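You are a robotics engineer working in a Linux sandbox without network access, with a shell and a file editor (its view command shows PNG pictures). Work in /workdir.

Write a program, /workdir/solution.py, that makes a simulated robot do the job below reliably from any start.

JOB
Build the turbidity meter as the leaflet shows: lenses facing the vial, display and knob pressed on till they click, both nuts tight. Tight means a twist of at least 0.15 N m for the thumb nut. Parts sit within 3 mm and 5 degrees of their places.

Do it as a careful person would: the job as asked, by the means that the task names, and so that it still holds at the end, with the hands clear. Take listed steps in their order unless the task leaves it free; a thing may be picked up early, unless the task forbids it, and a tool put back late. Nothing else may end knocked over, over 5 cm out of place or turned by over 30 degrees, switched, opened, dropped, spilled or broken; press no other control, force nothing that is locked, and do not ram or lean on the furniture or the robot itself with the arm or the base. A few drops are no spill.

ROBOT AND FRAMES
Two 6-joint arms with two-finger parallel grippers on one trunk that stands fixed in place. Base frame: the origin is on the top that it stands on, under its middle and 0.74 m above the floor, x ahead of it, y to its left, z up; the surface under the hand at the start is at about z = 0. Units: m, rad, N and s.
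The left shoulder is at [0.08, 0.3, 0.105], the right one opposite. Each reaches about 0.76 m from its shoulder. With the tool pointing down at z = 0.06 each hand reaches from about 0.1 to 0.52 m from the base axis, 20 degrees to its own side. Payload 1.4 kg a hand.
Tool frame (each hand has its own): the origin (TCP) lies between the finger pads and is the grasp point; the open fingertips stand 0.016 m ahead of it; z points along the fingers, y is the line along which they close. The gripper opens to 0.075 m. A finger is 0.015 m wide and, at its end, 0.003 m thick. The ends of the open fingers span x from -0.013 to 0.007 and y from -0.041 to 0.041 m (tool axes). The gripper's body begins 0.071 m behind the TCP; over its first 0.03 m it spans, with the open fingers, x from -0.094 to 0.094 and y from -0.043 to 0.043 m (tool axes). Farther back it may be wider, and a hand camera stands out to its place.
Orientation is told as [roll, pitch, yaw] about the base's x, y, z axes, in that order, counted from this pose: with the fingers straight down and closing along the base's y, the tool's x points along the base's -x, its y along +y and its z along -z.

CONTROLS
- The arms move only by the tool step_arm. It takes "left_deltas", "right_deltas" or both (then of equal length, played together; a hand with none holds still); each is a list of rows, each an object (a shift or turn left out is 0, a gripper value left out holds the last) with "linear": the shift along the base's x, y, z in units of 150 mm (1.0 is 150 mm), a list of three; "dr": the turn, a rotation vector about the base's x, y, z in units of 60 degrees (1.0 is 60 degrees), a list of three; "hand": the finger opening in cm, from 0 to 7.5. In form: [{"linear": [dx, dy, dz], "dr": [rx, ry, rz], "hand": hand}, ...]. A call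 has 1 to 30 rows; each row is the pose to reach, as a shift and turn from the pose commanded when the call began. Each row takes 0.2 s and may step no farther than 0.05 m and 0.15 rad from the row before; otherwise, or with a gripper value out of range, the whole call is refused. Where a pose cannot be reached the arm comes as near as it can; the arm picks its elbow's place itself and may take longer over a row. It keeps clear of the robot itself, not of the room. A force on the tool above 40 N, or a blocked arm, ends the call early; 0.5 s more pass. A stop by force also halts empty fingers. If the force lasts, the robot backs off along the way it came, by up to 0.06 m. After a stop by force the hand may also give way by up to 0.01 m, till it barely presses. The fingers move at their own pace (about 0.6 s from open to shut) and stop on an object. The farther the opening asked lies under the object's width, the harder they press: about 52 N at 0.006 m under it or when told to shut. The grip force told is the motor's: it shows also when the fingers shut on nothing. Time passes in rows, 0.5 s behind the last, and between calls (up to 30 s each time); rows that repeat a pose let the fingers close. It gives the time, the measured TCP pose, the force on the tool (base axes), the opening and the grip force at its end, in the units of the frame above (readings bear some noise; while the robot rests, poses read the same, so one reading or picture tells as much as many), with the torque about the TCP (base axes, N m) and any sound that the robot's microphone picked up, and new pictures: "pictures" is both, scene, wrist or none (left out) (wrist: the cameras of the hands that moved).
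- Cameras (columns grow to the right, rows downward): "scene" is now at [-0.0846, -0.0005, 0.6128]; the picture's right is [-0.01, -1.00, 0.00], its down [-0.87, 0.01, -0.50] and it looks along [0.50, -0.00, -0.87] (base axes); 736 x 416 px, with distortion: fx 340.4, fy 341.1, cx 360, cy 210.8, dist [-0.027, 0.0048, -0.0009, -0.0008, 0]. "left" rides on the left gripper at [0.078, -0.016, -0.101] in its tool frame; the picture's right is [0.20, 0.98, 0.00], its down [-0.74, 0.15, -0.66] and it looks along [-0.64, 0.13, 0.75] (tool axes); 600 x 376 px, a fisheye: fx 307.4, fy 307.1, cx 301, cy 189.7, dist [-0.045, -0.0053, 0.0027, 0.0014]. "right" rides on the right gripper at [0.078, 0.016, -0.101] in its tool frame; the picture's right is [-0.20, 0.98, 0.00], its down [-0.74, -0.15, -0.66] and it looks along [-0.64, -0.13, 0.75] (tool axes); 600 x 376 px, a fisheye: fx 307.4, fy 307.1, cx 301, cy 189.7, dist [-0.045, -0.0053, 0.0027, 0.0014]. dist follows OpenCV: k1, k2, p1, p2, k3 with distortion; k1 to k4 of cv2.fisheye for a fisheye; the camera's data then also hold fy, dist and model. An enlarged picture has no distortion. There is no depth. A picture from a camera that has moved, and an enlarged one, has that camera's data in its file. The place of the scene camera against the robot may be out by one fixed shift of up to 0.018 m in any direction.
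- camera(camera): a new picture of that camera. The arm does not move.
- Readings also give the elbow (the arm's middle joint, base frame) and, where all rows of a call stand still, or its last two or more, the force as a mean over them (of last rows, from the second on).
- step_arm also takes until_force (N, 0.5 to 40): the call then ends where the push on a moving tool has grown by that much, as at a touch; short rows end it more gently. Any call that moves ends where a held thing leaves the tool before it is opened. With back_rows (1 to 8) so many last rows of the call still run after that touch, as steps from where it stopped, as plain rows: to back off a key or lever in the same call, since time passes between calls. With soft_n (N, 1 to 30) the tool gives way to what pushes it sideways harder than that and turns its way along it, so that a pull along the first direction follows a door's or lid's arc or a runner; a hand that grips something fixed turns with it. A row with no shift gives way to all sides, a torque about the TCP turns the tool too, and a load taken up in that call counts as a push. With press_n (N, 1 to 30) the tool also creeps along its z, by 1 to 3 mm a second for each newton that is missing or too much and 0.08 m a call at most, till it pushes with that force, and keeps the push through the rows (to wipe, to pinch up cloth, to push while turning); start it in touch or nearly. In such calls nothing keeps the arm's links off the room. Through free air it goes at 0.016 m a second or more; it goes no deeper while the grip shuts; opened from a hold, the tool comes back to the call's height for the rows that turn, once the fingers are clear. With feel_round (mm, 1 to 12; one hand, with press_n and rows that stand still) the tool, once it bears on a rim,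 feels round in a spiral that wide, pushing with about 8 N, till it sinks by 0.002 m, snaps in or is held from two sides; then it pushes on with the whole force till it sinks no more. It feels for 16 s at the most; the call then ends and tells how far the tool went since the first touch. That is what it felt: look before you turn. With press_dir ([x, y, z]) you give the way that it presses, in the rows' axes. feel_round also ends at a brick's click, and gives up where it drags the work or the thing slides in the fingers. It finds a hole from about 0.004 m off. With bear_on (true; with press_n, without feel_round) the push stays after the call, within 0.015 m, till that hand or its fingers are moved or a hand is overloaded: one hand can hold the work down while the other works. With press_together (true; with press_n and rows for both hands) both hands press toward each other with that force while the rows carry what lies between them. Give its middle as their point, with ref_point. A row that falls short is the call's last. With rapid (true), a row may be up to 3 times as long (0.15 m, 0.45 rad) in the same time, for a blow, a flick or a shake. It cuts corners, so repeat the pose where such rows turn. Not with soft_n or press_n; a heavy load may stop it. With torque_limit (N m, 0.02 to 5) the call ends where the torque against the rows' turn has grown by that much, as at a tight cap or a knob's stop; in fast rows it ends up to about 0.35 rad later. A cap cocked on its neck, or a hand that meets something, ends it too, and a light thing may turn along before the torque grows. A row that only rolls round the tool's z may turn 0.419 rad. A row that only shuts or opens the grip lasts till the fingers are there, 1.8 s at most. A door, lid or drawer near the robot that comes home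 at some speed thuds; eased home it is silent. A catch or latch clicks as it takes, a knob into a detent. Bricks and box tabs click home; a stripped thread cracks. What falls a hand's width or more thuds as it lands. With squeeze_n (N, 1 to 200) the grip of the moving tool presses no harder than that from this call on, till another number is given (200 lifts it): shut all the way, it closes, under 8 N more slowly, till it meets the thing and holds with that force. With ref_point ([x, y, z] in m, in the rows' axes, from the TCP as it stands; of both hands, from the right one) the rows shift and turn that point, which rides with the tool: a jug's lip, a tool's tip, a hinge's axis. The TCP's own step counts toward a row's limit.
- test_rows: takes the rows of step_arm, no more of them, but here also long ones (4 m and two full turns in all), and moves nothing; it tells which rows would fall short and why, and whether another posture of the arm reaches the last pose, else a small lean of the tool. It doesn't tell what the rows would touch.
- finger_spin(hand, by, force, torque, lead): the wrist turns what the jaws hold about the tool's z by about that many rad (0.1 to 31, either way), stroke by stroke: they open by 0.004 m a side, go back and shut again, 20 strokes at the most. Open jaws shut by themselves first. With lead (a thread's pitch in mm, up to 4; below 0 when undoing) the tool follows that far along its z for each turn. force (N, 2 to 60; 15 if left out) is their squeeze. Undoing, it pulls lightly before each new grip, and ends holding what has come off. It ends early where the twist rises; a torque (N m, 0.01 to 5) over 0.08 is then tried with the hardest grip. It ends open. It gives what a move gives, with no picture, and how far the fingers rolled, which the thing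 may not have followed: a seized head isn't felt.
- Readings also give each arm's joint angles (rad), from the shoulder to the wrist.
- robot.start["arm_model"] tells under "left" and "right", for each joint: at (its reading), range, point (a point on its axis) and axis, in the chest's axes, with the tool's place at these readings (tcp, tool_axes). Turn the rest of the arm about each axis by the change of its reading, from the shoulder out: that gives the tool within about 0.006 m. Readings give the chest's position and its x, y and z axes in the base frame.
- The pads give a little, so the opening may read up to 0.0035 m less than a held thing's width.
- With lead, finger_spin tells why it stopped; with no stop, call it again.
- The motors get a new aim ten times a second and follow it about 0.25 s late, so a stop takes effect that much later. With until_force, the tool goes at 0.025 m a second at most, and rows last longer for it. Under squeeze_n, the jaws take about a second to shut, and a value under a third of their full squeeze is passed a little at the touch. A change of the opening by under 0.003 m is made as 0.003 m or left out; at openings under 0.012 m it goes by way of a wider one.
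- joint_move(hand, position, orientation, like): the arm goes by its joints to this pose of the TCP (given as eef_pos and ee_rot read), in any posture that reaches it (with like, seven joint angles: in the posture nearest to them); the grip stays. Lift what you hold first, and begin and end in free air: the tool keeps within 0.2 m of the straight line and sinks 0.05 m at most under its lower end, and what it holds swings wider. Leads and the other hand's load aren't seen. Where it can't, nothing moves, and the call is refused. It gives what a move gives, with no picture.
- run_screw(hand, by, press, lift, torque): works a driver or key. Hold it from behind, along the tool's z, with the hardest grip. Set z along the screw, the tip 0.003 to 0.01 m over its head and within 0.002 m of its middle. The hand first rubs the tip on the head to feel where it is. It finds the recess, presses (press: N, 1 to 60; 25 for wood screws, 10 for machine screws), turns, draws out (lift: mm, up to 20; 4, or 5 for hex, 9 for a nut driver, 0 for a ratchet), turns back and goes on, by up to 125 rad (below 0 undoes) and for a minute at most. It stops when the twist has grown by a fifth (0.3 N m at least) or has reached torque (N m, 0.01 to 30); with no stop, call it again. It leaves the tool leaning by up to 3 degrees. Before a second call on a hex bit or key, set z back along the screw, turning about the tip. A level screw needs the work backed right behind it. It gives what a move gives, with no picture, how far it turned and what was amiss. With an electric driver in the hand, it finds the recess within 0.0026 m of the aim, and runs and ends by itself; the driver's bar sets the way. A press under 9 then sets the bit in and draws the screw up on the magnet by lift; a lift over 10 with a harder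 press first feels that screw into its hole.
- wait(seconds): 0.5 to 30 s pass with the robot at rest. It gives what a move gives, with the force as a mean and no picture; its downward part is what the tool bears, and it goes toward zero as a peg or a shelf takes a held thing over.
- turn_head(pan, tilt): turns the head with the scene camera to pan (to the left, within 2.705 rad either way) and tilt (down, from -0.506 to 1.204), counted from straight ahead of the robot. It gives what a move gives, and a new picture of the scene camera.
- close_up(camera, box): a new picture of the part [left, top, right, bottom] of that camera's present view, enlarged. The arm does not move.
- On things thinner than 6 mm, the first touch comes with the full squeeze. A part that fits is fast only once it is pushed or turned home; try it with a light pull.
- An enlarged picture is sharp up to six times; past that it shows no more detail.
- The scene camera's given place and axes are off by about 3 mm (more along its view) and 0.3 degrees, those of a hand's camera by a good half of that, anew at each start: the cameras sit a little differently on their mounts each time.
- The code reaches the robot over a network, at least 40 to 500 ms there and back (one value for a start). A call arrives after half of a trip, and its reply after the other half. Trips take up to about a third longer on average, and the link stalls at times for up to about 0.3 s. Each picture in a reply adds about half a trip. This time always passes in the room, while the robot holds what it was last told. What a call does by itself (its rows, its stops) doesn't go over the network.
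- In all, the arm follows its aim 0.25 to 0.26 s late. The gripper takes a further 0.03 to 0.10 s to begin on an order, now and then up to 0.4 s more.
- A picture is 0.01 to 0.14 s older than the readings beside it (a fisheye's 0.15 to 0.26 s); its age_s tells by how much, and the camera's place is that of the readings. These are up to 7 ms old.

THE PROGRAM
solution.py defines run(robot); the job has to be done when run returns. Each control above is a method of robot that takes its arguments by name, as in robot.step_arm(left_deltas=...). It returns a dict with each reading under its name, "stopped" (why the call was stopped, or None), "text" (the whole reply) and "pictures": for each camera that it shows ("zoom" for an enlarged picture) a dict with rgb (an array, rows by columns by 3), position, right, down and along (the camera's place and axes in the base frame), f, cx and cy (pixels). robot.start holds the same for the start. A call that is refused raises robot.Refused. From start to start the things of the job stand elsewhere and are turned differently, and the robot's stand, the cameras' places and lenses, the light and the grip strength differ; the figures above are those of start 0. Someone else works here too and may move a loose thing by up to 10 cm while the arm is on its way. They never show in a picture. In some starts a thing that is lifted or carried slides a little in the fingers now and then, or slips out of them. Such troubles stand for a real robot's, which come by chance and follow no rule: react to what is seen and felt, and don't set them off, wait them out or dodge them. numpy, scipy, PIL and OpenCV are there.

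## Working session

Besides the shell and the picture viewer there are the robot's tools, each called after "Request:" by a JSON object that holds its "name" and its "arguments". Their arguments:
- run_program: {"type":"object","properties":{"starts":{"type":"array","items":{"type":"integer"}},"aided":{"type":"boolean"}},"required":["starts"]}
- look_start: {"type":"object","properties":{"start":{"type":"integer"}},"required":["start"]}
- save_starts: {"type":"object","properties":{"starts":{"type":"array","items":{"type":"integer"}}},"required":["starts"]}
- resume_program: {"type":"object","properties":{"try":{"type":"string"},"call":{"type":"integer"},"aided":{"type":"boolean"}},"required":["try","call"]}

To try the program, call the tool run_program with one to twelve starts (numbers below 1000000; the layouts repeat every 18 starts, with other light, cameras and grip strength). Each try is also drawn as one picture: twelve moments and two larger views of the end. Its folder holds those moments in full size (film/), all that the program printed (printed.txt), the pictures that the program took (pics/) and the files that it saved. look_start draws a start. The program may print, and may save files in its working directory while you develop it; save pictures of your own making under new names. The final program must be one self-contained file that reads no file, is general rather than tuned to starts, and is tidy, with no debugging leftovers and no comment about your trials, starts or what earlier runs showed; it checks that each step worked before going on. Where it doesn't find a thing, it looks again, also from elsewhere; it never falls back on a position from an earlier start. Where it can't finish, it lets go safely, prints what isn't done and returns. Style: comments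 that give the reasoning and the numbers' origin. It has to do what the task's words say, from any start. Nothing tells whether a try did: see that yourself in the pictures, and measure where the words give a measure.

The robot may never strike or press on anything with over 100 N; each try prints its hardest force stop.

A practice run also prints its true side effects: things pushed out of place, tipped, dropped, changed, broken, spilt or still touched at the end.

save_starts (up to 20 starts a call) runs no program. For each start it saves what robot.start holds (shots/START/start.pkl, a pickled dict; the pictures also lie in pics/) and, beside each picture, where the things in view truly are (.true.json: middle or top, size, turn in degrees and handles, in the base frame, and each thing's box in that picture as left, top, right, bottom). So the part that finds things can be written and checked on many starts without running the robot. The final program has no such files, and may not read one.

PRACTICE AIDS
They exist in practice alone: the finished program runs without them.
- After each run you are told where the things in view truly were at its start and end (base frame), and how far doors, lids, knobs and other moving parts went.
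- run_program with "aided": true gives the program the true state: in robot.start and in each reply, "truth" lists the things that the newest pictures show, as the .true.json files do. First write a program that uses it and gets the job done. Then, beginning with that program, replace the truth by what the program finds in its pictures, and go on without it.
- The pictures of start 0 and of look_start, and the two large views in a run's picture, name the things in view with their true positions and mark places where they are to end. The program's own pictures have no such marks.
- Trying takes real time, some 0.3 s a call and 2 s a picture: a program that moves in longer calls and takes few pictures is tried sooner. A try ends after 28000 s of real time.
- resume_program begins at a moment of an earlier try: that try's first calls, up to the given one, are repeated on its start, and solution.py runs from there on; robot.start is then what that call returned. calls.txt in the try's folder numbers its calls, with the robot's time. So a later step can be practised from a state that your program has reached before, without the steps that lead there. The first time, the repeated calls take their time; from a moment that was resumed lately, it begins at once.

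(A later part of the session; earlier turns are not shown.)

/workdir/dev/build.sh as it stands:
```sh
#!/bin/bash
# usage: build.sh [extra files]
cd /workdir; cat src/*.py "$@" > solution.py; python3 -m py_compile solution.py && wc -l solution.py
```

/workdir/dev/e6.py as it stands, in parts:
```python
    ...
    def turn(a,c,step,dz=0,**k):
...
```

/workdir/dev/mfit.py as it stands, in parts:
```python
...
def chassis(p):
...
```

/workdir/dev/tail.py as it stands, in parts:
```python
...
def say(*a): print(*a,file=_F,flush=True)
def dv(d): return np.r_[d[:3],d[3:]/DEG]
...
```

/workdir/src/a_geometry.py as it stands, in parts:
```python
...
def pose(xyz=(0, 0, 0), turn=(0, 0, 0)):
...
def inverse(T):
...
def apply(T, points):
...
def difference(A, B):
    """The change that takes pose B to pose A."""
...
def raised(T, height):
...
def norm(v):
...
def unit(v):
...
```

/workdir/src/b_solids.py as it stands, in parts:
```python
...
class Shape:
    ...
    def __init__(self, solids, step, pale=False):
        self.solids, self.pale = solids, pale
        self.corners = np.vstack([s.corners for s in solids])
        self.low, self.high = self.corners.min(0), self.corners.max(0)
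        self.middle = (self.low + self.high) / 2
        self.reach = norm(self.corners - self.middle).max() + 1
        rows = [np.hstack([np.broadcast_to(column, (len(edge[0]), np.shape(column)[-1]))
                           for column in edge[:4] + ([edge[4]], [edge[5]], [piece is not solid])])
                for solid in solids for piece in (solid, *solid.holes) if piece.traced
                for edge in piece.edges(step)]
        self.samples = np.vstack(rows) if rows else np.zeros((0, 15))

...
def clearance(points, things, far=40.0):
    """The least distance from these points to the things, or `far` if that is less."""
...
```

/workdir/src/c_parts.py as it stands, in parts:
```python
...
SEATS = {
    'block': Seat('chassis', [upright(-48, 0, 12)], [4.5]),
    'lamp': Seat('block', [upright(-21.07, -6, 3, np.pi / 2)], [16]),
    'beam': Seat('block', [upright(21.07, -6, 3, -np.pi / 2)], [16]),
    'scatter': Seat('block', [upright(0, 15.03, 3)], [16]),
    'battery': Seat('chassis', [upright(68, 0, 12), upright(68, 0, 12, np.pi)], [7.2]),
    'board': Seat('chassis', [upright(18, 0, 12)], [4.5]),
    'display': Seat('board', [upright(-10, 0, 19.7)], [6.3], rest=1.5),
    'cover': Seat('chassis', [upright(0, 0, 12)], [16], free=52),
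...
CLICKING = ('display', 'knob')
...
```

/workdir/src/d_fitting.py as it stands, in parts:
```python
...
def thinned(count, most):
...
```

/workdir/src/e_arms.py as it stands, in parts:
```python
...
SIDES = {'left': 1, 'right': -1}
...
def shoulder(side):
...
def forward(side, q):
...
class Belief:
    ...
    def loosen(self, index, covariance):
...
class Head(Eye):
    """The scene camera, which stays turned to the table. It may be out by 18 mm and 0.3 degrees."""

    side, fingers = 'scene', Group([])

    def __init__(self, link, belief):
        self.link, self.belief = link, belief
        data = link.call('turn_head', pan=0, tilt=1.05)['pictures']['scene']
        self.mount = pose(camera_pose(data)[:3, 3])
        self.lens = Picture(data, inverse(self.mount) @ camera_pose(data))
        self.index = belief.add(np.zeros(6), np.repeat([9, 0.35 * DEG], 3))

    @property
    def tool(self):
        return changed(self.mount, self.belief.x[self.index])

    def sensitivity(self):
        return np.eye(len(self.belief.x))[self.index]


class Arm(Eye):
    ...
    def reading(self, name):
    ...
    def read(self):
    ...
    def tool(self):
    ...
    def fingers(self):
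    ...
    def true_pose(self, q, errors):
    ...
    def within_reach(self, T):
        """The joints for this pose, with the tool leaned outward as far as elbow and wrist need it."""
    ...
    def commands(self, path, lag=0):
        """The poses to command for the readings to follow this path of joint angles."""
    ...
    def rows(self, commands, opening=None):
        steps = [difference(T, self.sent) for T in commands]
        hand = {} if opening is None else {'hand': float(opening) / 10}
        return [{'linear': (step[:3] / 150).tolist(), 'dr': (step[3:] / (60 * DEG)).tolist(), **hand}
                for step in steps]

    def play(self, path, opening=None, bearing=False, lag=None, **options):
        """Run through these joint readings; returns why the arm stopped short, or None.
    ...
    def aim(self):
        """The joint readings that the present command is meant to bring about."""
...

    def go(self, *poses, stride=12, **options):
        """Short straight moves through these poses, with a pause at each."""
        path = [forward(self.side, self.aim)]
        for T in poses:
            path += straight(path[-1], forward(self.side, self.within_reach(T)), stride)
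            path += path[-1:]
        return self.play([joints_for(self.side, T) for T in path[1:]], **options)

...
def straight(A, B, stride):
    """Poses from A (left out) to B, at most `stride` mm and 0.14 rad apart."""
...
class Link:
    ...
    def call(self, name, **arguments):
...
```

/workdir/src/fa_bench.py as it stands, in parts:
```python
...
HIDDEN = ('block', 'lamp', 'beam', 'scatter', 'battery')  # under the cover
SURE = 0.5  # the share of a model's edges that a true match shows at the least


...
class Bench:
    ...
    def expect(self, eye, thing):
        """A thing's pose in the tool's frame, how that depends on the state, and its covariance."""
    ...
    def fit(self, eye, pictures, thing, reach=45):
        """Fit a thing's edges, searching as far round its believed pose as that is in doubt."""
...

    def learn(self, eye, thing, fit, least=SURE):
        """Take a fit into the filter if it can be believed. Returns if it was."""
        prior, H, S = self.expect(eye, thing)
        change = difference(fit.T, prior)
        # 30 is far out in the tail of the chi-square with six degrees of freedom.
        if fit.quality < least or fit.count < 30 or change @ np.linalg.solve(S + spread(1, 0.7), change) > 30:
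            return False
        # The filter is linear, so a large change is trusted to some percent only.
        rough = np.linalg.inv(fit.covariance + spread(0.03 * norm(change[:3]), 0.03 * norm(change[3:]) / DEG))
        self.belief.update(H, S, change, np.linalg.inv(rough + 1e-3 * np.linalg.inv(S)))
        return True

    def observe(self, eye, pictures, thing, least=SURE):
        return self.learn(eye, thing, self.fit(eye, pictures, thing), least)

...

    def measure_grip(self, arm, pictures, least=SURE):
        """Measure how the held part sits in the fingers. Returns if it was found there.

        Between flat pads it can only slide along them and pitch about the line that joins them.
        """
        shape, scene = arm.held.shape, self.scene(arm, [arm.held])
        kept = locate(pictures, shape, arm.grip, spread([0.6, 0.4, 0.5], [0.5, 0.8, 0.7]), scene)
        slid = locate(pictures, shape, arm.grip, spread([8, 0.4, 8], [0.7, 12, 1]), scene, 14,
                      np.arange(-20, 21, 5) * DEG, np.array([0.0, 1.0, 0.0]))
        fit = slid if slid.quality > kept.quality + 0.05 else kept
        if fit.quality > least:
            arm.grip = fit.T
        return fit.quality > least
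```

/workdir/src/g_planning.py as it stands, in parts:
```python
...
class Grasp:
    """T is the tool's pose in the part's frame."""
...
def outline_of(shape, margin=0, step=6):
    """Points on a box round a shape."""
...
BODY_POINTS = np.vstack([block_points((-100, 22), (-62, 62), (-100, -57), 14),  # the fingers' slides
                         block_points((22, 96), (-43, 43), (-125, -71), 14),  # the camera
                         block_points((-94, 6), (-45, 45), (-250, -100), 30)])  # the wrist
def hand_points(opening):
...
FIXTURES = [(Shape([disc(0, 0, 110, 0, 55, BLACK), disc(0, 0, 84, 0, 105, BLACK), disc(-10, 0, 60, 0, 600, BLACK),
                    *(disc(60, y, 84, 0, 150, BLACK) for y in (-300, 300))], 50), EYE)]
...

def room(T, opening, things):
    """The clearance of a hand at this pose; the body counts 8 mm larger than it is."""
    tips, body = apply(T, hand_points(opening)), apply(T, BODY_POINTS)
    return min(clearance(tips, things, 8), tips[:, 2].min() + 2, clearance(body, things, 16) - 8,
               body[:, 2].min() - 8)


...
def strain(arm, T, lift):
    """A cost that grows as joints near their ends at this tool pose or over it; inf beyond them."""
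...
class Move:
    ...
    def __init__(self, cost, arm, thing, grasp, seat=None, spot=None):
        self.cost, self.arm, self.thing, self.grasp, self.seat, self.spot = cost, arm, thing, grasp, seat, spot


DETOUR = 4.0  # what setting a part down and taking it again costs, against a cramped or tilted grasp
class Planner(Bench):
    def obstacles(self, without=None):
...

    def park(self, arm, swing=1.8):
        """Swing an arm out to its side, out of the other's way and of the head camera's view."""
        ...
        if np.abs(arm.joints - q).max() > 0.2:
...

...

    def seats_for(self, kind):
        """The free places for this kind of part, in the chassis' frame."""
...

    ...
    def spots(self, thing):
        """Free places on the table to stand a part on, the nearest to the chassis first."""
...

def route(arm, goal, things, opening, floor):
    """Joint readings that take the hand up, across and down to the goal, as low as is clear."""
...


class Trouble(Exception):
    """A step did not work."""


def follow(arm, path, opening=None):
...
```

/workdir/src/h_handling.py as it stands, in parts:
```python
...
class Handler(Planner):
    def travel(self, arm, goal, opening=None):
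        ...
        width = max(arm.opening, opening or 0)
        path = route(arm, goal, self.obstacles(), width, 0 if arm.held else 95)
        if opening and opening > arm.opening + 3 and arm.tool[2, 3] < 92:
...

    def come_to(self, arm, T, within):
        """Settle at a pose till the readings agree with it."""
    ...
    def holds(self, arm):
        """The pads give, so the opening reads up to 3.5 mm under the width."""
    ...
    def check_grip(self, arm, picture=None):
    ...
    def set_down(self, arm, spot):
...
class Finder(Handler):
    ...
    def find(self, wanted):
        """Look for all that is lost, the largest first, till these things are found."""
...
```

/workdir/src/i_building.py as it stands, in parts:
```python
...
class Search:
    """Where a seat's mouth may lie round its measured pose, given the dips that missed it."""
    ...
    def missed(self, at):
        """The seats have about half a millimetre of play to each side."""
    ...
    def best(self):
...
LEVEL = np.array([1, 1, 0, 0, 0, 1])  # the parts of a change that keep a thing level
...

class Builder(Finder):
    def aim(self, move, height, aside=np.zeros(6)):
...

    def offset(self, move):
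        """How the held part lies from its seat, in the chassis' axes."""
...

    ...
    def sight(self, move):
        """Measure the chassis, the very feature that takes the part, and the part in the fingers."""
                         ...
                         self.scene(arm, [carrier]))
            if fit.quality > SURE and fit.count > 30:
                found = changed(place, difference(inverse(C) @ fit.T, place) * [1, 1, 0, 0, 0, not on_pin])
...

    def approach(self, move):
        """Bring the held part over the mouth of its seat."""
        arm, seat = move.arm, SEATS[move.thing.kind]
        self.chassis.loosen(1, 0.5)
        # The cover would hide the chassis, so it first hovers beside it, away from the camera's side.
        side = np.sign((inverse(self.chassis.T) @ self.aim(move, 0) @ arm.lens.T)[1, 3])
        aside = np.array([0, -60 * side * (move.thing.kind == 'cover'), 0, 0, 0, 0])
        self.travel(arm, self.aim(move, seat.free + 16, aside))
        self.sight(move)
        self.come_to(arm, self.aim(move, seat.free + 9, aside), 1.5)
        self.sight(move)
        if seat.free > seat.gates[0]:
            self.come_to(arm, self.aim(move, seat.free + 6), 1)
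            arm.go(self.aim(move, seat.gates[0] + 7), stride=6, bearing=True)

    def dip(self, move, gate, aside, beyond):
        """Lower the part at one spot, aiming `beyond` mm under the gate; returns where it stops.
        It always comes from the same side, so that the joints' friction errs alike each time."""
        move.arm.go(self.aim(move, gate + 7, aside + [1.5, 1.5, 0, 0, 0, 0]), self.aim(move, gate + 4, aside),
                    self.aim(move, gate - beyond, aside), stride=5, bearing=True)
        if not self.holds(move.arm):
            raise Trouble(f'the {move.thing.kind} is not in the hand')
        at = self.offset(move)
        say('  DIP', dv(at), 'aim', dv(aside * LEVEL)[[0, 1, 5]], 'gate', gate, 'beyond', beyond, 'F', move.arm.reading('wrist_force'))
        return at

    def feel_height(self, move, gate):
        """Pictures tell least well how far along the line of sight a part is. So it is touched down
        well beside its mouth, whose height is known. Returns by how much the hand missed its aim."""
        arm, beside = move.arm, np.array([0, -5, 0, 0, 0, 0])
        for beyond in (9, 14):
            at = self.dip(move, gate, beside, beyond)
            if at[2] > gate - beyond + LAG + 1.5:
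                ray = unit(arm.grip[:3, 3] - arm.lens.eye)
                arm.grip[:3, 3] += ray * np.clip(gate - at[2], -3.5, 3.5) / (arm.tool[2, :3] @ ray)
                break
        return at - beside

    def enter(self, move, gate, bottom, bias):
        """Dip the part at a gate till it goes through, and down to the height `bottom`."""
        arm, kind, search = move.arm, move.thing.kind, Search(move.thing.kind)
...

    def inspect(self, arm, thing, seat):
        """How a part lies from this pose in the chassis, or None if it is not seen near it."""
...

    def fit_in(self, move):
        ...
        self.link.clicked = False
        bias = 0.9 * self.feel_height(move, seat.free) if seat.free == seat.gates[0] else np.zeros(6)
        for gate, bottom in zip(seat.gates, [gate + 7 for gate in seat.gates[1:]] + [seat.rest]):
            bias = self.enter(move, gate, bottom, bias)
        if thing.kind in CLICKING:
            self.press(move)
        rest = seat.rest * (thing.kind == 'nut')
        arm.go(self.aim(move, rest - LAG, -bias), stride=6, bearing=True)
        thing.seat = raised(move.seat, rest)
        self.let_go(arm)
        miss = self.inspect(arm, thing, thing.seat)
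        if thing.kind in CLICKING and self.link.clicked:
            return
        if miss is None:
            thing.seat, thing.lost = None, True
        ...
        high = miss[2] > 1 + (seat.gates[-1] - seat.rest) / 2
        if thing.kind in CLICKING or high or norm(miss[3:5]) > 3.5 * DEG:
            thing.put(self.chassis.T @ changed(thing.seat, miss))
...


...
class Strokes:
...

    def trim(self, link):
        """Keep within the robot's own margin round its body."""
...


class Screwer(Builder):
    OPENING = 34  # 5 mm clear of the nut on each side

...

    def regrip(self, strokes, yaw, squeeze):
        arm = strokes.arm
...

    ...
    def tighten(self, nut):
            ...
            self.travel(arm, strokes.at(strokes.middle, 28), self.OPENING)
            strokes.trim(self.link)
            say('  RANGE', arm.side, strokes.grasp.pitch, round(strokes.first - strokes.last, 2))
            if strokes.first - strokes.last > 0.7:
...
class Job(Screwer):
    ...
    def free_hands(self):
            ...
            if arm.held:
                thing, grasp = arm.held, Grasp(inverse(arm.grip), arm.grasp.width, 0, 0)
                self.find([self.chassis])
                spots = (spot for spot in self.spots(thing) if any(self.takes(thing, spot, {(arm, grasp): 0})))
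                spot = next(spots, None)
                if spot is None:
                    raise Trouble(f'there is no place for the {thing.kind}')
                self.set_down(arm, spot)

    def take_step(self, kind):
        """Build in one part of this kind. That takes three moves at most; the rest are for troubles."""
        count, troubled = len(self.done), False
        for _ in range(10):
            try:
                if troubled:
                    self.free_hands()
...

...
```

```bash
cd /workdir; cp -r src /tmp/src_021; python3 - <<'E'
import re
def sub(f,a,b,n=1):
    s=open(f).read(); assert s.count(a)>=1,(f,a); 
    assert n==0 or s.count(a)==n,(f,a,s.count(a)); open(f,'w').write(s.replace(a,b))
# --- rows: unwrap
sub('src/e_arms.py','''        steps = [difference(T, self.sent) for T in commands]
''','''        steps = [difference(T, self.sent) for T in commands]
        for before, step in zip(steps, steps[1:]):
            # Past half a turn, the shortest rotation vector jumps to the other way round.
            if norm(step[3:] - before[3:]) > np.pi:
                step[3:] -= 2 * np.pi * unit(step[3:])
''')
# --- sure
sub('src/b_solids.py','''        self.solids, self.pale = solids, pale
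''','''        self.solids, self.pale = solids, pale
        # The share of its edges that a true match shows at the least; bare wood gives up to 0.25.
        self.sure = 0.35 if pale else 0.5
''')
sub('src/fa_bench.py','''SURE = 0.5  # the share of a model's edges that a true match shows at the least
''','')
sub('src/fa_bench.py','''    def learn(self, eye, thing, fit, least=SURE):
        """Take a fit into the filter if it can be believed. Returns if it was."""
        prior, H, S = self.expect(eye, thing)
''','''    def learn(self, eye, thing, fit, least=None):
        """Take a fit into the filter if it can be believed. Returns if it was."""
        prior, H, S = self.expect(eye, thing)
        least = least or thing.shape.sure
''')
sub('src/fa_bench.py','def observe(self, eye, pictures, thing, least=SURE)','def observe(self, eye, pictures, thing, least=None)')
sub('src/fa_bench.py','def measure_grip(self, arm, pictures, least=SURE)','def measure_grip(self, arm, pictures, least=0.5)')
sub('src/i_building.py','fit.quality > SURE and','fit.quality > guide.sure and')
sub('src/c_parts.py',"[6.3], rest=1.5)","[6.3], rest=3)")
# --- routes
s=open('src/g_planning.py').read()
a=s.index('    def park(self'); b=s.index('    def seats_for')
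s=s[:a]+'''    def short_rows(self, arm, path):
        """At which of these joint readings the robot would hold the arm back. It keeps a margin of
        its own round its body; within 50 mm of that, it is asked."""
        if min(body_gap(forward(arm.side, q)) for q in path) >= 50:
            return []
        asked = thinned(len(path), 30)
        rows = arm.rows(arm.commands([path[i] for i in asked]))
        text = self.link.call('test_rows', **{f'{arm.side}_deltas': rows})['text']
        say('   TEST', arm.side, len(rows), text[:200]) if 'short' in text else None
        short = re.search(r'fall short: row ([\\d, ]+)', text)
        return [asked[int(row) - 1] for row in re.findall(r'\\d+', short.group(1))] if short else []

    def way_to(self, arm, goal, opening, floor):
        """A route that the robot accepts, if need be with a bend away from its body."""
        for bend in (0, 40, 80):
            path = route(arm, goal, self.obstacles(), opening, floor + 1.5 * bend, bend)
            if not self.short_rows(arm, path):
                break
        return path

    def park(self, arm, swing=1.8):
        """Swing an arm out to its side, out of the other's way and of the head camera's view."""
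        q = np.array([swing * SIDES[arm.side], 0.3, 1.1, 1.3, 0, 0])
        if np.abs(arm.joints - q).max() > 0.2:
            goal = arm.true_pose(q, self.belief.x[arm.index])
            follow(arm, self.way_to(arm, goal, arm.opening, 120))

    def give_way(self, arm):
        for other in self.arms:
            if other is not arm:
                self.park(other)

    def allowed(self, arm, T):
        """If the robot lets the hand take this pose."""
        if body_gap(T) >= 50:
            return True
        self.give_way(arm)
        path = route(arm, T, [], 0, T[2, 3] + 30, 60)
        return len(path) - 1 not in self.short_rows(arm, path)

'''+s[b:]
a=s.index('def route('); b=s.index('class Trouble')
s=s[:a]+'''def route(arm, goal, things, opening, floor, bend=0):
    """Joint readings that take the hand up, across and down to the goal, as low as is clear. Near
    the robot's body, the hand first gets `bend` mm away from it, where it has room to turn."""
    start, errors = arm.tool, arm.belief.x[arm.index]
    points = np.vstack([hand_points(opening), BODY_POINTS])
    if arm.held:
        points = np.vstack([points, apply(arm.grip, outline_of(arm.held.shape))])
    corners = [arm.joints, *(arm.within_reach(away(T, bend)) for T in (start, goal)
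                             if bend and body_gap(T) < 50), arm.within_reach(goal)]
    across = [start]
    for first, last in zip(corners, corners[1:]):
        count = int(max(np.abs(last - first) / [0.07, 0.07, 0.1, 0.1, 0.1, 0.11])) + 1
        across += [arm.true_pose(q, errors) for q in np.linspace(first, last, count + 1)[1:]]
    least = max(start[2, 3], goal[2, 3], floor)
    for height in np.arange(least, max(least + 1, 220), 12):
        high = [raised(T, height - T[2, 3]) for T in across]
        poses = (arm.true_pose(arm.within_reach(T), errors) for T in high[1:-1])
        if all(clearance(apply(T, points), things, 10) > 8 for T in poses):
            break
    path = straight(start, high[0], 25) + high[1:] + straight(high[-1], goal, 25)
    return [arm.within_reach(T) for T in path]


'''+s[b:]
s=s.replace('''def room(T, opening''','''def body_gap(T):
    return clearance(apply(T, BODY_POINTS), FIXTURES, 50)


def away(T, distance):
    """This pose, shifted straight away from the mast or from an arm's foot, whichever is nearer."""
    ways = (T[:3, 3] - [np.zeros(3), shoulder('left'), shoulder('right')]) * [1, 1, 0]
    return pose(distance * unit(ways[norm(ways).argmin()])) @ T


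def room(T, opening''')
open('src/g_planning.py','w').write(s)
sub('src/h_handling.py',"path = route(arm, goal, self.obstacles(), width, 0 if arm.held else 95)","path = self.way_to(arm, goal, width, 0 if arm.held else 95)")

s=open('src/i_building.py').read()
a=s.index('LAG = 4'); b=s.index('class Builder')
s=s[:a]+'''STIFFNESS = 0.7  # N per mm that the aim lies beyond the hand; 0.4 to 1.1 over the table
TOUCH = 6  # N: the joints' friction alone reads as up to 4


'''+s[b:]
a=s.index('    def approach'); b=s.index('    def inspect')
s=s[:a]+'''    def approach(self, move):
        """Bring the held part over the mouth of its seat."""
        arm, seat = move.arm, SEATS[move.thing.kind]
        self.chassis.loosen(1, 0.5)
        # The cover would hide the chassis, so it first hovers beside it, away from the camera's side.
        side = np.sign((inverse(self.chassis.T) @ self.aim(move, 0) @ arm.lens.T)[1, 3])
        aside = np.array([0, -60 * side * (move.thing.kind == 'cover'), 0, 0, 0, 0])
        self.travel(arm, self.aim(move, seat.free + 16, aside))
        self.sight(move)
        self.come_to(arm, self.aim(move, seat.free + 9, aside), 1.5)
        self.sight(move)
        if seat.free > seat.gates[0]:
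            self.come_to(arm, self.aim(move, seat.free + 6), 1)
        # From here on the hand comes from above each time, and its misses are learned as a bias.
        arm.lag = np.zeros(6)

    def push(self, move, aside, height, force, bottom=-np.inf):
        """From this height, lower the aim till the part bears with `force`, clicks, or is down at
        `bottom`. Returns the height aimed at last."""
        arm = move.arm
        for _ in range(6):
            missing = force - arm.reading('wrist_force')[2]
            if missing < 1 or self.link.clicked or self.offset(move)[2] < bottom + 1:
                break
            height -= np.clip(missing / STIFFNESS, 2, 10)
            if arm.go(self.aim(move, height, aside), stride=4, bearing=True):
                break
            say('    push', round(height, 1), dv(self.offset(move)), arm.reading('wrist_force'))
        return height

    def dip(self, move, gate, aside, force, bottom):
        """Lower the part at one spot till it bears with this force; returns where it stops. It
        always comes from the same side, so that the joints' friction errs alike each time."""
        height = gate - force / move.stiffness
        move.arm.go(self.aim(move, gate + 9, aside + [1.5, 1.5, 0, 0, 0, 0]), self.aim(move, gate + 4, aside),
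                    self.aim(move, height, aside), stride=5, bearing=True)
        height = self.push(move, aside, height, force, bottom)
        if not self.holds(move.arm):
            raise Trouble(f'the {move.thing.kind} is not in the hand')
        at = self.offset(move)
        if at[2] > gate - 2:
            move.stiffness = np.clip(move.arm.reading('wrist_force')[2] / (at[2] - height), 0.45, 1.1)
        say('  DIP', dv(at), 'aim', dv(aside * LEVEL)[[0, 1, 5]], 'gate', gate, 'height', round(height, 1), 'F', move.arm.reading('wrist_force'))
        return at

    def feel_bias(self, move, gate):
        """By how much the hand misses its aim when it comes down at this gate.

        Pictures tell least well how far along the line of sight a part is. So where there is room,
        it is touched down well beside its mouth, whose height is known.
        """
        arm, beside = move.arm, np.array([0, -5, 0, 0, 0, 0])
        if gate != SEATS[move.thing.kind].free:
            arm.go(self.aim(move, gate + 12), self.aim(move, gate + 5), stride=6, bearing=True)
            return self.offset(move)
        at = self.dip(move, gate, beside, TOUCH, gate - 5)
        if abs(gate - at[2]) < 4:
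            ray = unit(arm.grip[:3, 3] - arm.lens.eye)
            arm.grip[:3, 3] += ray * (gate - at[2]) / (arm.tool[2, :3] @ ray)
        return at - beside

    def enter(self, move, gate, bottom, bias):
        """Dip the part at a gate till it goes through, and down to the height `bottom`."""
        arm, kind, search = move.arm, move.thing.kind, Search(move.thing.kind)
        # The display's pins take 9 N even when they fit. The cover, caught on one stud, pivots
        # in the fingers at 3 N; it is set on lightly, and only pushed when it lies as meant.
        force, first_stop = {'display': (13, bottom), 'cover': (3, gate)}.get(kind, (TOUCH, bottom))
        for count in range(32):
            if count % 8 == 7:
                arm.go(self.aim(move, gate + 9), stride=5, bearing=True)
                self.sight(move)
                bias = self.feel_bias(move, gate)
            wanted = search.best()
            aside = wanted - bias
            at = self.dip(move, gate, aside, force, first_stop)
            bias = bias + 0.6 * (at - wanted)
            if kind == 'cover':
                if count % 3 < 2 and norm((at - wanted) * [1, 1, 0, 0, 0, search.lever]) > 0.5:
                    continue
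                self.push(move, aside, gate - 4, TOUCH, bottom)
            height = self.offset(move)[2]
            down = height < bottom + 1 + (gate - bottom) / 5
            if down and kind in CLICKING:
                self.push(move, aside, height - arm.reading('wrist_force')[2] / move.stiffness, 30)
            if self.link.clicked or (down and kind not in CLICKING):
                return bias
            search.missed(at)
            if down or kind == 'cover' or height < gate - 3:
                # It has jammed halfway, which may have turned it in the fingers.
                arm.go(self.aim(move, gate + 9, aside), stride=5, bearing=True)
                self.check_grip(arm)
        arm.grasp.cost += 2
        raise Trouble(f'the {kind} does not go in')

'''+s[b:]
a=s.index('        bias = 0.9 * self.feel_height'); b=s.index('        thing.seat = raised(move.seat, rest)')
s=s[:a]+'''        bias = self.feel_bias(move, seat.gates[0])
        for gate, bottom in zip(seat.gates, [gate + 7 for gate in seat.gates[1:]] + [seat.rest]):
            bias = self.enter(move, gate, bottom, bias)
        # It is let go under a light push, so that it neither drops nor springs aside.
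        rest = seat.rest * (thing.kind == 'nut')
        arm.go(self.aim(move, rest - 4, -bias), stride=6, bearing=True)
'''+s[b:]
s=s.replace('''        if thing.kind in CLICKING and self.link.clicked:
            return
''','''        if thing.kind in CLICKING:
            return
''').replace("if thing.kind in CLICKING or high or norm","if high or norm")
a=s.index('                thing, grasp = arm.held, Grasp('); b=s.index('    def take_step')
s=s[:a]+'''                self.find([self.chassis])
                self.set_down(arm, self.spot_for(arm))

    def spot_for(self, arm):
        """A free place that this hand can stand its part on, as it holds it now."""
        things = self.obstacles()
        for spot in self.spots(arm.held):
            T = raised(spot, 4) @ inverse(arm.grip)
            if strain(arm, T, 20) < 1 and room(T, arm.opening + 6, things) > 2 and self.allowed(arm, T):
                return spot
        raise Trouble(f'there is no place for the {arm.held.kind}')

'''+s[b:]
a=s.index('    def trim(self, link)'); b=s.index('class Screwer')
s=s[:a].rstrip()+'\n\n\n'+s[b:]
s=s.replace('''            strokes.trim(self.link)
''','''            self.trim(strokes)
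''').replace('''    def regrip(self''','''    def trim(self, strokes):
        """Keep the strokes within the robot's own margin round its body."""
        ends = []
        for end in (strokes.first, strokes.last):
            yaws = np.linspace(strokes.middle, end, 16)
            short = self.short_rows(strokes.arm, strokes.path(yaws))
            ends.append(yaws[max(0, short[0] - 2)] if short else end)
        strokes.first, strokes.last = ends

    def regrip(self''')
open('src/i_building.py','w').write(s)
sub('src/g_planning.py','''        self.cost, self.arm, self.thing, self.grasp, self.seat, self.spot = cost, arm, thing, grasp, seat, spot
''','''        self.cost, self.arm, self.thing, self.grasp, self.seat, self.spot = cost, arm, thing, grasp, seat, spot
        self.stiffness = STIFFNESS  # the arm's at the seat, as last felt
''')
E
dev/build.sh dev/tail.py dev/ck.py; grep -n "SURE\|LAG" src/*.py
```

```text
2154 solution.py
```

```bash
cd /workdir; python3 - <<'E'
def sub(f,a,b,n=1):
    s=open(f).read(); assert s.count(a)==n,(f,a,s.count(a)); open(f,'w').write(s.replace(a,b))
sub('src/e_arms.py','''    def go(self, *poses''','''    @property
    def aimed(self):
        return self.true_pose(self.aim, self.belief.x[self.index])

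    def go(self, *poses''')
s=open('src/i_building.py').read()
a=s.index('    def push('); b=s.index('    def feel_bias')
s=s[:a]+'''    def push(self, move, force, bottom=-np.inf):
        """Lower the aim till the part bears with this force, clicks, or is down at `bottom`."""
        arm = move.arm
        for _ in range(6):
            missing = force - arm.reading('wrist_force')[2]
            if missing < 1 or self.link.clicked or self.offset(move)[2] < bottom + 1:
                break
            if arm.go(raised(arm.aimed, -np.clip(missing / move.stiffness, 2, 10)), stride=4, bearing=True):
                break
            say('    push', dv(self.offset(move)), arm.reading('wrist_force'))

    def dip(self, move, gate, aside, force, bottom):
        """Lower the part at one spot till it bears with this force; returns where it stops. It
        always comes from the same side, so that the joints' friction errs alike each time."""
        arm = move.arm
        arm.go(self.aim(move, gate + 9, aside + [1.5, 1.5, 0, 0, 0, 0]), self.aim(move, gate + 4, aside),
               self.aim(move, gate - force / move.stiffness, aside), stride=5, bearing=True)
        self.push(move, force, bottom)
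        if not self.holds(arm):
            raise Trouble(f'the {move.thing.kind} is not in the hand')
        felt, beyond = arm.reading('wrist_force')[2], (arm.tool - arm.aimed)[2, 3]
        if felt > 4 and beyond > 4:
            move.stiffness = np.clip(felt / beyond, 0.45, 1.1)
        say('  DIP', dv(self.offset(move)), 'aim', dv(aside * LEVEL)[[0, 1, 5]], 'gate', gate, 'beyond', round(beyond, 1), 'F', arm.reading('wrist_force'))
        return self.offset(move)

'''+s[b:]
s=s.replace("self.push(move, aside, gate - 4, TOUCH, bottom)","self.push(move, TOUCH, bottom)").replace("self.push(move, aside, height - arm.reading('wrist_force')[2] / move.stiffness, 30)","self.push(move, 30)")
open('src/i_building.py','w').write(s)
E
dev/build.sh dev/tail.py dev/ck.py; cat > dev/sum.sh <<'E'
#!/bin/bash
# one line per try, plus its troubles
for d in /workdir/runs/$1_start*; do f=$d/log.txt
echo "$(basename $d) $(grep END $f) dips: $(awk '/=====/{if(k)printf "%s:%d ",substr(k,1,4),n; k=$2;n=0} /DIP/{n++} END{print substr(k,1,4)":"n}' $f)"
grep -nE "TROUBLE|Traceback|Error|TEXT" $f | grep -vE "heard: snap$|torque grew" | cut -c1-${2:-150} | head -${3:-5}
done
E
```

```text
2155 solution.py
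```

Request:
{"name": "run_program", "arguments": {"starts": [0,3,10,14,4,6,7,9], "aided": true}}

```text
start 0: the program ran to its end; ended at 1165 s after 689 calls; force stops 0; side effects: none; picture: runs/023_start0/film.png
truly, at the start (base frame, m): meter chassis middle [0.188, 0.105, 0.032], turned -23.0 degrees; optics block middle [0.297, 0.332, 0.01], turned 41.0 degrees; lamp card middle [0.328, 0.13, 0.017], turned -111.0 degrees; beam sensor card middle [0.388, 0.253, 0.017], turned -73.0 degrees; scatter sensor card middle [0.229, 0.201, 0.017], turned -61.0 degrees; main board middle [0.312, -0.271, 0.025], turned -172.0 degrees; battery pack middle [0.255, -0.147, 0.011], turned 31.0 degrees; meter cover middle [0.449, 0.11, 0.023], turned 83.0 degrees; measuring vial middle [0.183, 0.32, 0.031], turned -134.0 degrees; light hood middle [0.458, 0.287, 0.017], turned 70.0 degrees; display module middle [0.368, -0.024, 0.007], turned 88.0 degrees; thumb nut middle [0.314, -0.015, 0.009], turned 43.0 degrees; thumb nut middle [0.395, -0.331, 0.009], turned -11.0 degrees; reading knob middle [0.356, -0.199, 0.009], turned -177.0 degrees; knurled rotor nut middle [0.37, -0.455, 0.007], turned 90.0 degrees; rotor plate middle [0.28, -0.47, 0.004], turned -95.0 degrees
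truly, at the end (base frame, m): meter chassis middle [0.187, 0.105, 0.032], turned -23.0 degrees; main board middle [0.203, 0.098, 0.037], turned -23.0 degrees; meter cover middle [0.186, 0.105, 0.035], turned -23.0 degrees; light hood middle [0.14, 0.119, 0.068], turned -73.0 degrees; display module middle [0.194, 0.102, 0.04], turned -23.0 degrees; thumb nut middle [0.271, 0.069, 0.06], turned -105.0 degrees; thumb nut middle [0.103, 0.142, 0.06], turned -103.0 degrees; reading knob middle [0.221, 0.091, 0.061], turned -80.0 degrees; pump rotor middle [0.275, -0.56, 0.016], turned -84.0 degrees; rotor plate middle [0.28, -0.47, 0.004], turned -95.0 degrees; nylon roller middle [0.36, -0.58, 0.009], turned -90.0 degrees; nylon roller middle [0.36, -0.52, 0.009], turned -90.0 degrees
The meter is built.

start 3: the program ran to its end; ended at 1245 s after 728 calls; force stops 0; side effects: none; picture: runs/023_start3/film.png
truly, at the start (base frame, m): meter chassis middle [0.179, 0.036, 0.032], turned 85.0 degrees; optics block middle [0.246, 0.256, 0.01], turned 160.0 degrees; lamp card middle [0.466, 0.137, 0.017], turned -119.0 degrees; beam sensor card middle [0.29, 0.172, 0.017], turned -112.0 degrees; scatter sensor card middle [0.413, 0.302, 0.017], turned -83.0 degrees; main board middle [0.286, 0.066, 0.025], turned 60.0 degrees; battery pack middle [0.46, -0.257, 0.011], turned 38.0 degrees; meter cover middle [0.322, -0.264, 0.023], turned 49.0 degrees; measuring vial middle [0.38, 0.132, 0.031], turned -24.0 degrees; light hood middle [0.511, 0.314, 0.017], turned 117.0 degrees; display module middle [0.402, -0.02, 0.007], turned -145.0 degrees; thumb nut middle [0.328, -0.03, 0.009], turned -102.0 degrees; thumb nut middle [0.476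, 0.177, 0.009], turned -167.0 degrees; reading knob middle [0.454, 0.02, 0.009], turned 136.0 degrees; knurled rotor nut middle [0.37, -0.455, 0.007], turned 90.0 degrees; rotor plate middle [0.28, -0.47, 0.004], turned -95.0 degrees
truly, at the end (base frame, m): meter chassis middle [0.18, 0.036, 0.032], turned 85.0 degrees; meter cover middle [0.18, 0.036, 0.035], turned 85.0 degrees; light hood middle [0.182, -0.012, 0.068], turned -38.0 degrees; display module middle [0.181, 0.044, 0.04], turned 86.0 degrees; thumb nut middle [0.172, -0.054, 0.06], turned -77.0 degrees; thumb nut middle [0.188, 0.127, 0.06], turned -141.0 degrees; reading knob middle [0.183, 0.074, 0.061], turned -138.0 degrees; pump rotor middle [0.275, -0.56, 0.016], turned -84.0 degrees; rotor plate middle [0.28, -0.47, 0.004], turned -95.0 degrees; nylon roller middle [0.36, -0.58, 0.009], turned -90.0 degrees; nylon roller middle [0.36, -0.52, 0.009], turned -90.0 degrees
vial: the vial has slid too far in the fingers
The meter is built.

start 10: the program ran to its end; ended at 1386 s after 826 calls; force stops 0; side effects: none; picture: runs/023_start10/film.png
truly, at the start (base frame, m): meter chassis middle [0.169, -0.074, 0.032], turned 3.0 degrees; optics block middle [0.117, 0.032, 0.01], turned 27.0 degrees; lamp card middle [0.233, 0.156, 0.017], turned -53.0 degrees; beam sensor card middle [0.335, 0.15, 0.017], turned -73.0 degrees; scatter sensor card middle [0.206, 0.213, 0.017], turned -89.0 degrees; main board middle [0.312, -0.214, 0.025], turned -29.0 degrees; battery pack middle [0.266, 0.21, 0.011], turned 102.0 degrees; meter cover middle [0.358, -0.02, 0.023], turned -99.0 degrees; measuring vial middle [0.412, 0.137, 0.031], turned 51.0 degrees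; light hood middle [0.267, 0.102, 0.017], turned 115.0 degrees; display module middle [0.274, -0.289, 0.007], turned 154.0 degrees; thumb nut middle [0.211, -0.287, 0.009], turned 168.0 degrees; thumb nut middle [0.204, -0.368, 0.009], turned 52.0 degrees; reading knob middle [0.127, -0.257, 0.009], turned 72.0 degrees; knurled rotor nut middle [0.32, -0.505, 0.007], turned 90.0 degrees; meter leaflet middle [0.572, -0.084, 0.133], turned -91.0 degrees
truly, at the end (base frame, m): meter chassis middle [0.171, -0.075, 0.032], turned 3.0 degrees; main board middle [0.188, -0.073, 0.037], turned 3.0 degrees; meter cover middle [0.171, -0.074, 0.035], turned 3.0 degrees; measuring vial middle [0.124, -0.083, 0.046], turned -101.0 degrees; light hood middle [0.267, 0.102, 0.017], turned 115.0 degrees; display module middle [0.178, -0.074, 0.04], turned 4.0 degrees; thumb nut middle [0.08, -0.08, 0.06], turned 95.0 degrees; thumb nut middle [0.262, -0.069, 0.06], turned 38.0 degrees; reading knob middle [0.127, -0.257, 0.009], turned 72.0 degrees; pump rotor middle [0.225, -0.61, 0.016], turned -84.0 degrees; rotor plate middle [0.23, -0.52, 0.004], turned -95.0 degrees; nylon roller middle [0.31, -0.63, 0.009], turned -90.0 degrees; nylon roller middle [0.31, -0.57, 0.009], turned -90.0 degrees; knurled rotor nut middle [0.32, -0.505, 0.007], turned 90.0 degrees; nylon roller middle [0.37, -0.63, 0.009], turned -90.0 degrees; nylon roller middle [0.37, -0.57, 0.009], turned -90.0 degrees
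cover: the cover is not where it was
knob: no hand can take the knob to its seat
knob: no hand can take the knob to its seat
knob: no hand can take the knob to its seat
knob: no hand can take the knob to its seat
knob: no hand can take the knob to its seat
knob: no hand can take the knob to its seat
knob: no hand can take the knob to its seat
knob: no hand can take the knob to its seat
knob: no hand can take the knob to its seat
knob: no hand can take the knob to its seat
Stopped: <run_path>.Trouble: the knob could not be built in
Not built in: knob, hood.

start 14: the program ran to its end; ended at 1464 s after 730 calls; force stops 0; side effects: none; picture: runs/023_start14/film.png
truly, at the start (base frame, m): meter chassis middle [0.204, 0.044, 0.032], turned -165.0 degrees; optics block middle [0.483, 0.158, 0.01], turned 176.0 degrees; lamp card middle [0.291, -0.071, 0.017], turned -47.0 degrees; beam sensor card middle [0.229, -0.06, 0.017], turned -99.0 degrees; scatter sensor card middle [0.411, -0.006, 0.017], turned -98.0 degrees; main board middle [0.229, -0.183, 0.025], turned 94.0 degrees; meter cover middle [0.364, -0.246, 0.023], turned 120.0 degrees; measuring vial middle [0.194, 0.157, 0.031], turned 83.0 degrees; light hood middle [0.431, 0.054, 0.017], turned 47.0 degrees; display module middle [0.437, -0.386, 0.007], turned -111.0 degrees; thumb nut middle [0.414, -0.087, 0.009], turned -17.0 degrees; thumb nut middle [0.39, -0.478, 0.009], turned 178.0 degrees; reading knob middle [0.271, -0.45, 0.009], turned -49.0 degrees; meter leaflet middle [0.598, -0.134, 0.133], turned -86.0 degrees; knurled rotor nut middle [0.37, -0.655, 0.007], turned 90.0 degrees; rotor plate middle [0.28, -0.67, 0.004], turned -95.0 degrees
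truly, at the end (base frame, m): meter chassis middle [0.203, 0.044, 0.032], turned -165.0 degrees; main board middle [0.186, 0.04, 0.037], turned -165.0 degrees; meter cover middle [0.203, 0.044, 0.035], turned -166.0 degrees; light hood middle [0.247, 0.062, 0.068], turned 139.0 degrees; display module middle [0.195, 0.042, 0.04], turned -165.0 degrees; thumb nut middle [0.115, 0.021, 0.06], turned 84.0 degrees; thumb nut middle [0.291, 0.067, 0.06], turned -168.0 degrees; reading knob middle [0.167, 0.035, 0.061], turned 125.0 degrees; rotor plate middle [0.28, -0.67, 0.004], turned -95.0 degrees; pump rotor middle [0.275, -0.76, 0.016], turned -84.0 degrees; nylon roller middle [0.36, -0.72, 0.009], turned -90.0 degrees; knurled rotor nut middle [0.37, -0.655, 0.007], turned 90.0 degrees; nylon roller middle [0.36, -0.78, 0.009], turned -90.0 degrees
The meter is built.

start 4: the program ran to its end; ended at 1843 s after 1354 calls; force stops 0; side effects: none; picture: runs/023_start4/film.png
truly, at the start (base frame, m): meter chassis middle [0.243, 0.356, 0.032], turned -105.0 degrees; optics block middle [0.125, 0.185, 0.01], turned 169.0 degrees; lamp card middle [0.406, 0.222, 0.017], turned -109.0 degrees; beam sensor card middle [0.367, 0.169, 0.017], turned -67.0 degrees; scatter sensor card middle [0.493, 0.272, 0.017], turned -48.0 degrees; main board middle [0.127, -0.014, 0.025], turned 0.0 degrees; battery pack middle [0.309, 0.145, 0.011], turned -8.0 degrees; meter cover middle [0.375, -0.024, 0.023], turned -93.0 degrees; measuring vial middle [0.209, 0.217, 0.031], turned -168.0 degrees; light hood middle [0.46, 0.165, 0.017], turned 102.0 degrees; display module middle [0.401, -0.166, 0.007], turned -73.0 degrees; thumb nut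 middle [0.263, 0.031, 0.009], turned -134.0 degrees; thumb nut middle [0.241, -0.21, 0.009], turned -151.0 degrees; reading knob middle [0.197, -0.108, 0.009], turned -144.0 degrees; knurled rotor nut middle [0.37, -0.455, 0.007], turned 90.0 degrees; rotor plate middle [0.28, -0.47, 0.004], turned -95.0 degrees
truly, at the end (base frame, m): meter chassis middle [0.243, 0.355, 0.032], turned -105.0 degrees; optics block middle [0.255, 0.402, 0.022], turned -105.0 degrees; lamp card middle [0.255, 0.424, 0.032], turned -15.0 degrees; scatter sensor card middle [0.269, 0.398, 0.032], turned -105.0 degrees; main board middle [0.239, 0.338, 0.037], turned -105.0 degrees; meter cover middle [0.244, 0.356, 0.035], turned -105.0 degrees; measuring vial middle [0.209, 0.217, 0.031], turned -168.0 degrees; light hood middle [0.46, 0.165, 0.017], turned 102.0 degrees; display module middle [0.241, 0.348, 0.04], turned -105.0 degrees; thumb nut middle [-0.006, 0.148, 0.012], turned 54.0 degrees; thumb nut middle [0.267, 0.443, 0.06], turned 25.0 degrees; reading knob middle [0.197, -0.108, 0.009], turned -144.0 degrees; pump rotor middle [0.275, -0.56, 0.016], turned -84.0 degrees; rotor plate middle [0.28, -0.47, 0.004], turned -95.0 degrees
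nut: the left arm was stopped on its way: stopped in row 7 (left hand): the held thing left the tool; the commanded pose is now the measured one
nut: the nut is not seen in its seat
nut: the nut is nowhere to be seen
nut: the nut is nowhere to be seen
nut: the nut is nowhere to be seen
nut: the nut is nowhere to be seen
nut: the nut is not where it was
nut: the nut is nowhere to be seen
nut: the nut is not where it was
nut: the nut is nowhere to be seen
nut: the nut is nowhere to be seen
Stopped: <run_path>.Trouble: the nut could not be built in
Not built in: nut, vial, knob, hood.

start 6: the program ran to its end; ended at 1375 s after 855 calls; force stops 0; side effects: none; picture: runs/023_start6/film.png
truly, at the start (base frame, m): meter chassis middle [0.316, 0.04, 0.032], turned -84.0 degrees; optics block middle [0.211, 0.176, 0.01], turned 38.0 degrees; lamp card middle [0.401, 0.212, 0.017], turned -46.0 degrees; beam sensor card middle [0.448, 0.238, 0.017], turned -102.0 degrees; scatter sensor card middle [0.388, 0.312, 0.017], turned -64.0 degrees; main board middle [0.312, -0.221, 0.025], turned 65.0 degrees; battery pack middle [0.401, 0.056, 0.011], turned -129.0 degrees; meter cover middle [0.194, 0.001, 0.023], turned 102.0 degrees; measuring vial middle [0.242, 0.404, 0.031], turned -126.0 degrees; light hood middle [0.281, 0.273, 0.017], turned 57.0 degrees; display module middle [0.387, -0.237, 0.007], turned 22.0 degrees; thumb nut middle [0.092, -0.064, 0.009], turned 167.0 degrees; thumb nut middle [0.166, -0.243, 0.009], turned 14.0 degrees; reading knob middle [0.342, -0.149, 0.009], turned -135.0 degrees; knurled rotor nut middle [0.37, -0.455, 0.007], turned 90.0 degrees; rotor plate middle [0.28, -0.47, 0.004], turned -95.0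 degrees
truly, at the end (base frame, m): meter chassis middle [0.316, 0.04, 0.032], turned -84.0 degrees; main board middle [0.317, 0.022, 0.037], turned -84.0 degrees; meter cover middle [0.315, 0.04, 0.035], turned -85.0 degrees; light hood middle [0.305, 0.088, 0.068], turned -90.0 degrees; display module middle [0.316, 0.032, 0.04], turned -84.0 degrees; thumb nut middle [0.307, 0.13, 0.06], turned -57.0 degrees; thumb nut middle [0.324, -0.051, 0.06], turned -156.0 degrees; reading knob middle [0.319, 0.003, 0.061], turned 40.0 degrees; pump rotor middle [0.275, -0.56, 0.016], turned -84.0 degrees; rotor plate middle [0.28, -0.47, 0.004], turned -95.0 degrees
The meter is built.

start 7: the program ran to its end; ended at 1119 s after 704 calls; force stops 0; side effects: none; picture: runs/023_start7/film.png
truly, at the start (base frame, m): meter chassis middle [0.299, 0.175, 0.032], turned -89.0 degrees; optics block middle [0.482, 0.443, 0.01], turned -107.0 degrees; lamp card middle [0.235, 0.316, 0.017], turned -50.0 degrees; beam sensor card middle [0.241, 0.262, 0.017], turned -91.0 degrees; scatter sensor card middle [0.274, 0.318, 0.017], turned -116.0 degrees; main board middle [0.377, -0.119, 0.025], turned 97.0 degrees; battery pack middle [0.476, 0.161, 0.011], turned 161.0 degrees; meter cover middle [0.405, 0.154, 0.023], turned -93.0 degrees; measuring vial middle [0.369, 0.464, 0.031], turned 134.0 degrees; light hood middle [0.446, 0.308, 0.017], turned 159.0 degrees; display module middle [0.197, 0.202, 0.007], turned 169.0 degrees; thumb nut middle [0.142, 0.038, 0.009], turned 146.0 degrees; thumb nut middle [0.226, 0.046, 0.009], turned 76.0 degrees; reading knob middle [0.333, 0.007, 0.009], turned -180.0 degrees; knurled rotor nut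 middle [0.37, -0.355, 0.007], turned 90.0 degrees; nylon roller middle [0.42, -0.42, 0.009], turned -90.0 degrees
truly, at the end (base frame, m): meter chassis middle [0.298, 0.175, 0.032], turned -89.0 degrees; meter cover middle [0.298, 0.176, 0.035], turned -89.0 degrees; light hood middle [0.292, 0.223, 0.068], turned 106.0 degrees; display module middle [0.298, 0.167, 0.04], turned -89.0 degrees; thumb nut middle [0.299, 0.084, 0.06], turned 146.0 degrees; thumb nut middle [0.297, 0.266, 0.06], turned -154.0 degrees; reading knob middle [0.298, 0.138, 0.061], turned -89.0 degrees; rotor guard middle [0.29, -0.865, 0.012], turned 90.0 degrees; pump rotor middle [0.275, -0.46, 0.016], turned -84.0 degrees
The meter is built.

start 9: the program ran to its end; ended at 1342 s after 849 calls; force stops 0; side effects: none; picture: runs/023_start9/film.png
truly, at the start (base frame, m): meter chassis middle [0.157, 0.082, 0.032], turned -175.0 degrees; optics block middle [0.229, 0.311, 0.01], turned 65.0 degrees; lamp card middle [0.235, 0.235, 0.017], turned -47.0 degrees; beam sensor card middle [0.311, 0.188, 0.017], turned -101.0 degrees; scatter sensor card middle [0.243, 0.197, 0.017], turned -78.0 degrees; main board middle [0.318, 0.111, 0.025], turned -92.0 degrees; battery pack middle [0.413, -0.309, 0.011], turned -159.0 degrees; meter cover middle [0.357, -0.061, 0.023], turned -93.0 degrees; measuring vial middle [0.395, 0.145, 0.031], turned 89.0 degrees; light hood middle [0.421, 0.244, 0.017], turned 125.0 degrees; display module middle [0.213, -0.096, 0.007], turned -28.0 degrees; thumb nut middle [0.411, -0.213, 0.009], turned -91.0 degrees; thumb nut middle [0.523, -0.195, 0.009], turned -151.0 degrees; reading knob middle [0.247, 0.015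, 0.009], turned 97.0 degrees; knurled rotor nut middle [0.37, -0.455, 0.007], turned 90.0 degrees; rotor plate middle [0.28, -0.47, 0.004], turned -95.0 degrees
truly, at the end (base frame, m): meter chassis middle [0.157, 0.081, 0.032], turned -175.0 degrees; main board middle [0.139, 0.079, 0.037], turned -175.0 degrees; meter cover middle [0.157, 0.081, 0.035], turned -176.0 degrees; light hood middle [0.205, 0.09, 0.068], turned -20.0 degrees; display module middle [0.149, 0.08, 0.04], turned -176.0 degrees; thumb nut middle [0.067, 0.073, 0.06], turned -31.0 degrees; thumb nut middle [0.248, 0.088, 0.06], turned 67.0 degrees; reading knob middle [0.12, 0.078, 0.061], turned 119.0 degrees; pump rotor middle [0.275, -0.56, 0.016], turned -84.0 degrees; rotor plate middle [0.28, -0.47, 0.004], turned -95.0 degrees
battery: the battery has slid too far in the fingers
The meter is built.
```

```bash
cd /workdir; dev/sum.sh 023 150 3; f=runs/023_start4/log.txt; n=$(grep -n "===== nut" $f | head -1 | cut -d: -f1); sed -n "$n,\$p" $f | grep -nE "=====|TROUBLE|TRUTH|CHECKP" | head -20 | cut -c1-170
```

```text
023_start0 END () cpu 93 dips: bloc:2 lamp:2 beam:2 scat:2 batt:2 boar:2 disp:2 cove:2 nut:2 nut:2 vial:3 knob:2 hood:1
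023_start10 END ('knob', 'hood') cpu 112 dips: bloc:3 lamp:2 beam:2 scat:0 scat:2 batt:2 boar:2 disp:2 cove:0 cove:2 nut:2 nut:2 vial:3
425:TROUBLE the cover is not where it was
936:TROUBLE no hand can take the knob to its seat
943:TROUBLE no hand can take the knob to its seat
023_start14 END () cpu 89 dips: bloc:2 lamp:2 beam:2 scat:2 batt:0 batt:4 boar:3 disp:2 cove:2 nut:2 nut:4 vial:3 knob:2 hood:2
023_start3 END () cpu 84 dips: bloc:10 lamp:2 beam:2 scat:2 batt:11 boar:2 disp:3 cove:3 nut:2 nut:2 vial:0 vial:3 knob:2 hood:1
823:TROUBLE the vial has slid too far in the fingers
023_start4 END ('nut', 'vial', 'knob', 'hood') cpu 247 dips: bloc:2 lamp:2 beam:2 scat:0 scat:2 batt:2 boar:3 disp:0 disp:2 cove:1 nut:0 nut:0 nut:2 nut:2 nut:0 nut:0
641:      TEXT stopped in row 7 (left hand): the held thing left the tool; the commanded pose is now the measured one
643:TROUBLE the left arm was stopped on its way: stopped in row 7 (left hand): the held thing left the tool; the commanded pose is now the measured on
873:TROUBLE the nut is not seen in its seat
023_start6 END () cpu 137 dips: bloc:2 lamp:4 beam:3 scat:5 batt:8 boar:0 boar:2 disp:0 disp:2 cove:0 cove:1 nut:2 nut:2 vial:3 knob:2 hood:1
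023_start7 END () cpu 97 dips: bloc:2 lamp:2 beam:2 scat:2 batt:2 boar:0 boar:2 disp:2 cove:3 nut:2 nut:2 vial:3 knob:2 hood:1
023_start9 END () cpu 91 dips: bloc:3 lamp:2 beam:2 scat:2 batt:0 batt:2 boar:3 disp:2 cove:5 nut:2 nut:2 vial:3 knob:2 hood:1
277:TROUBLE the battery has slid too far in the fingers
1:===== nut left width 24 pitch 0 cost 0.0 
25:TROUBLE the left arm was stopped on its way: stopped in row 7 (left hand): the held thing left the tool; the commanded pose is now the measured one
31:===== nut right width 24 pitch 0 cost 4.0 spot
54:===== nut left width 24 pitch 0 cost 0.0 
199:   TRUTH nut [0.318, 0.024, 0.009] in chassis [300.3 158.1   9. ] foot -0.0 yaw -8.0 tilt 180
200:   TRUTH nut [0.267, 0.443, 0.06] in chassis [-91.2   0.4  60. ] foot 51.0 yaw 130.0 tilt 0
201:CHECKPOINT 9 call 621
208:===== nut left width 24 pitch 0 cost 0.0 
255:TROUBLE the nut is not seen in its seat
328:TROUBLE the nut is nowhere to be seen
399:TROUBLE the nut is nowhere to be seen
470:TROUBLE the nut is nowhere to be seen
541:TROUBLE the nut is nowhere to be seen
590:===== nut right width 24 pitch 0 cost 4.0 spot
597:TROUBLE the nut is not where it was
669:TROUBLE the nut is nowhere to be seen
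720:===== nut right width 24 pitch 0 cost 4.0 spot
727:TROUBLE the nut is not where it was
799:TROUBLE the nut is nowhere to be seen
870:TROUBLE the nut is nowhere to be seen
```

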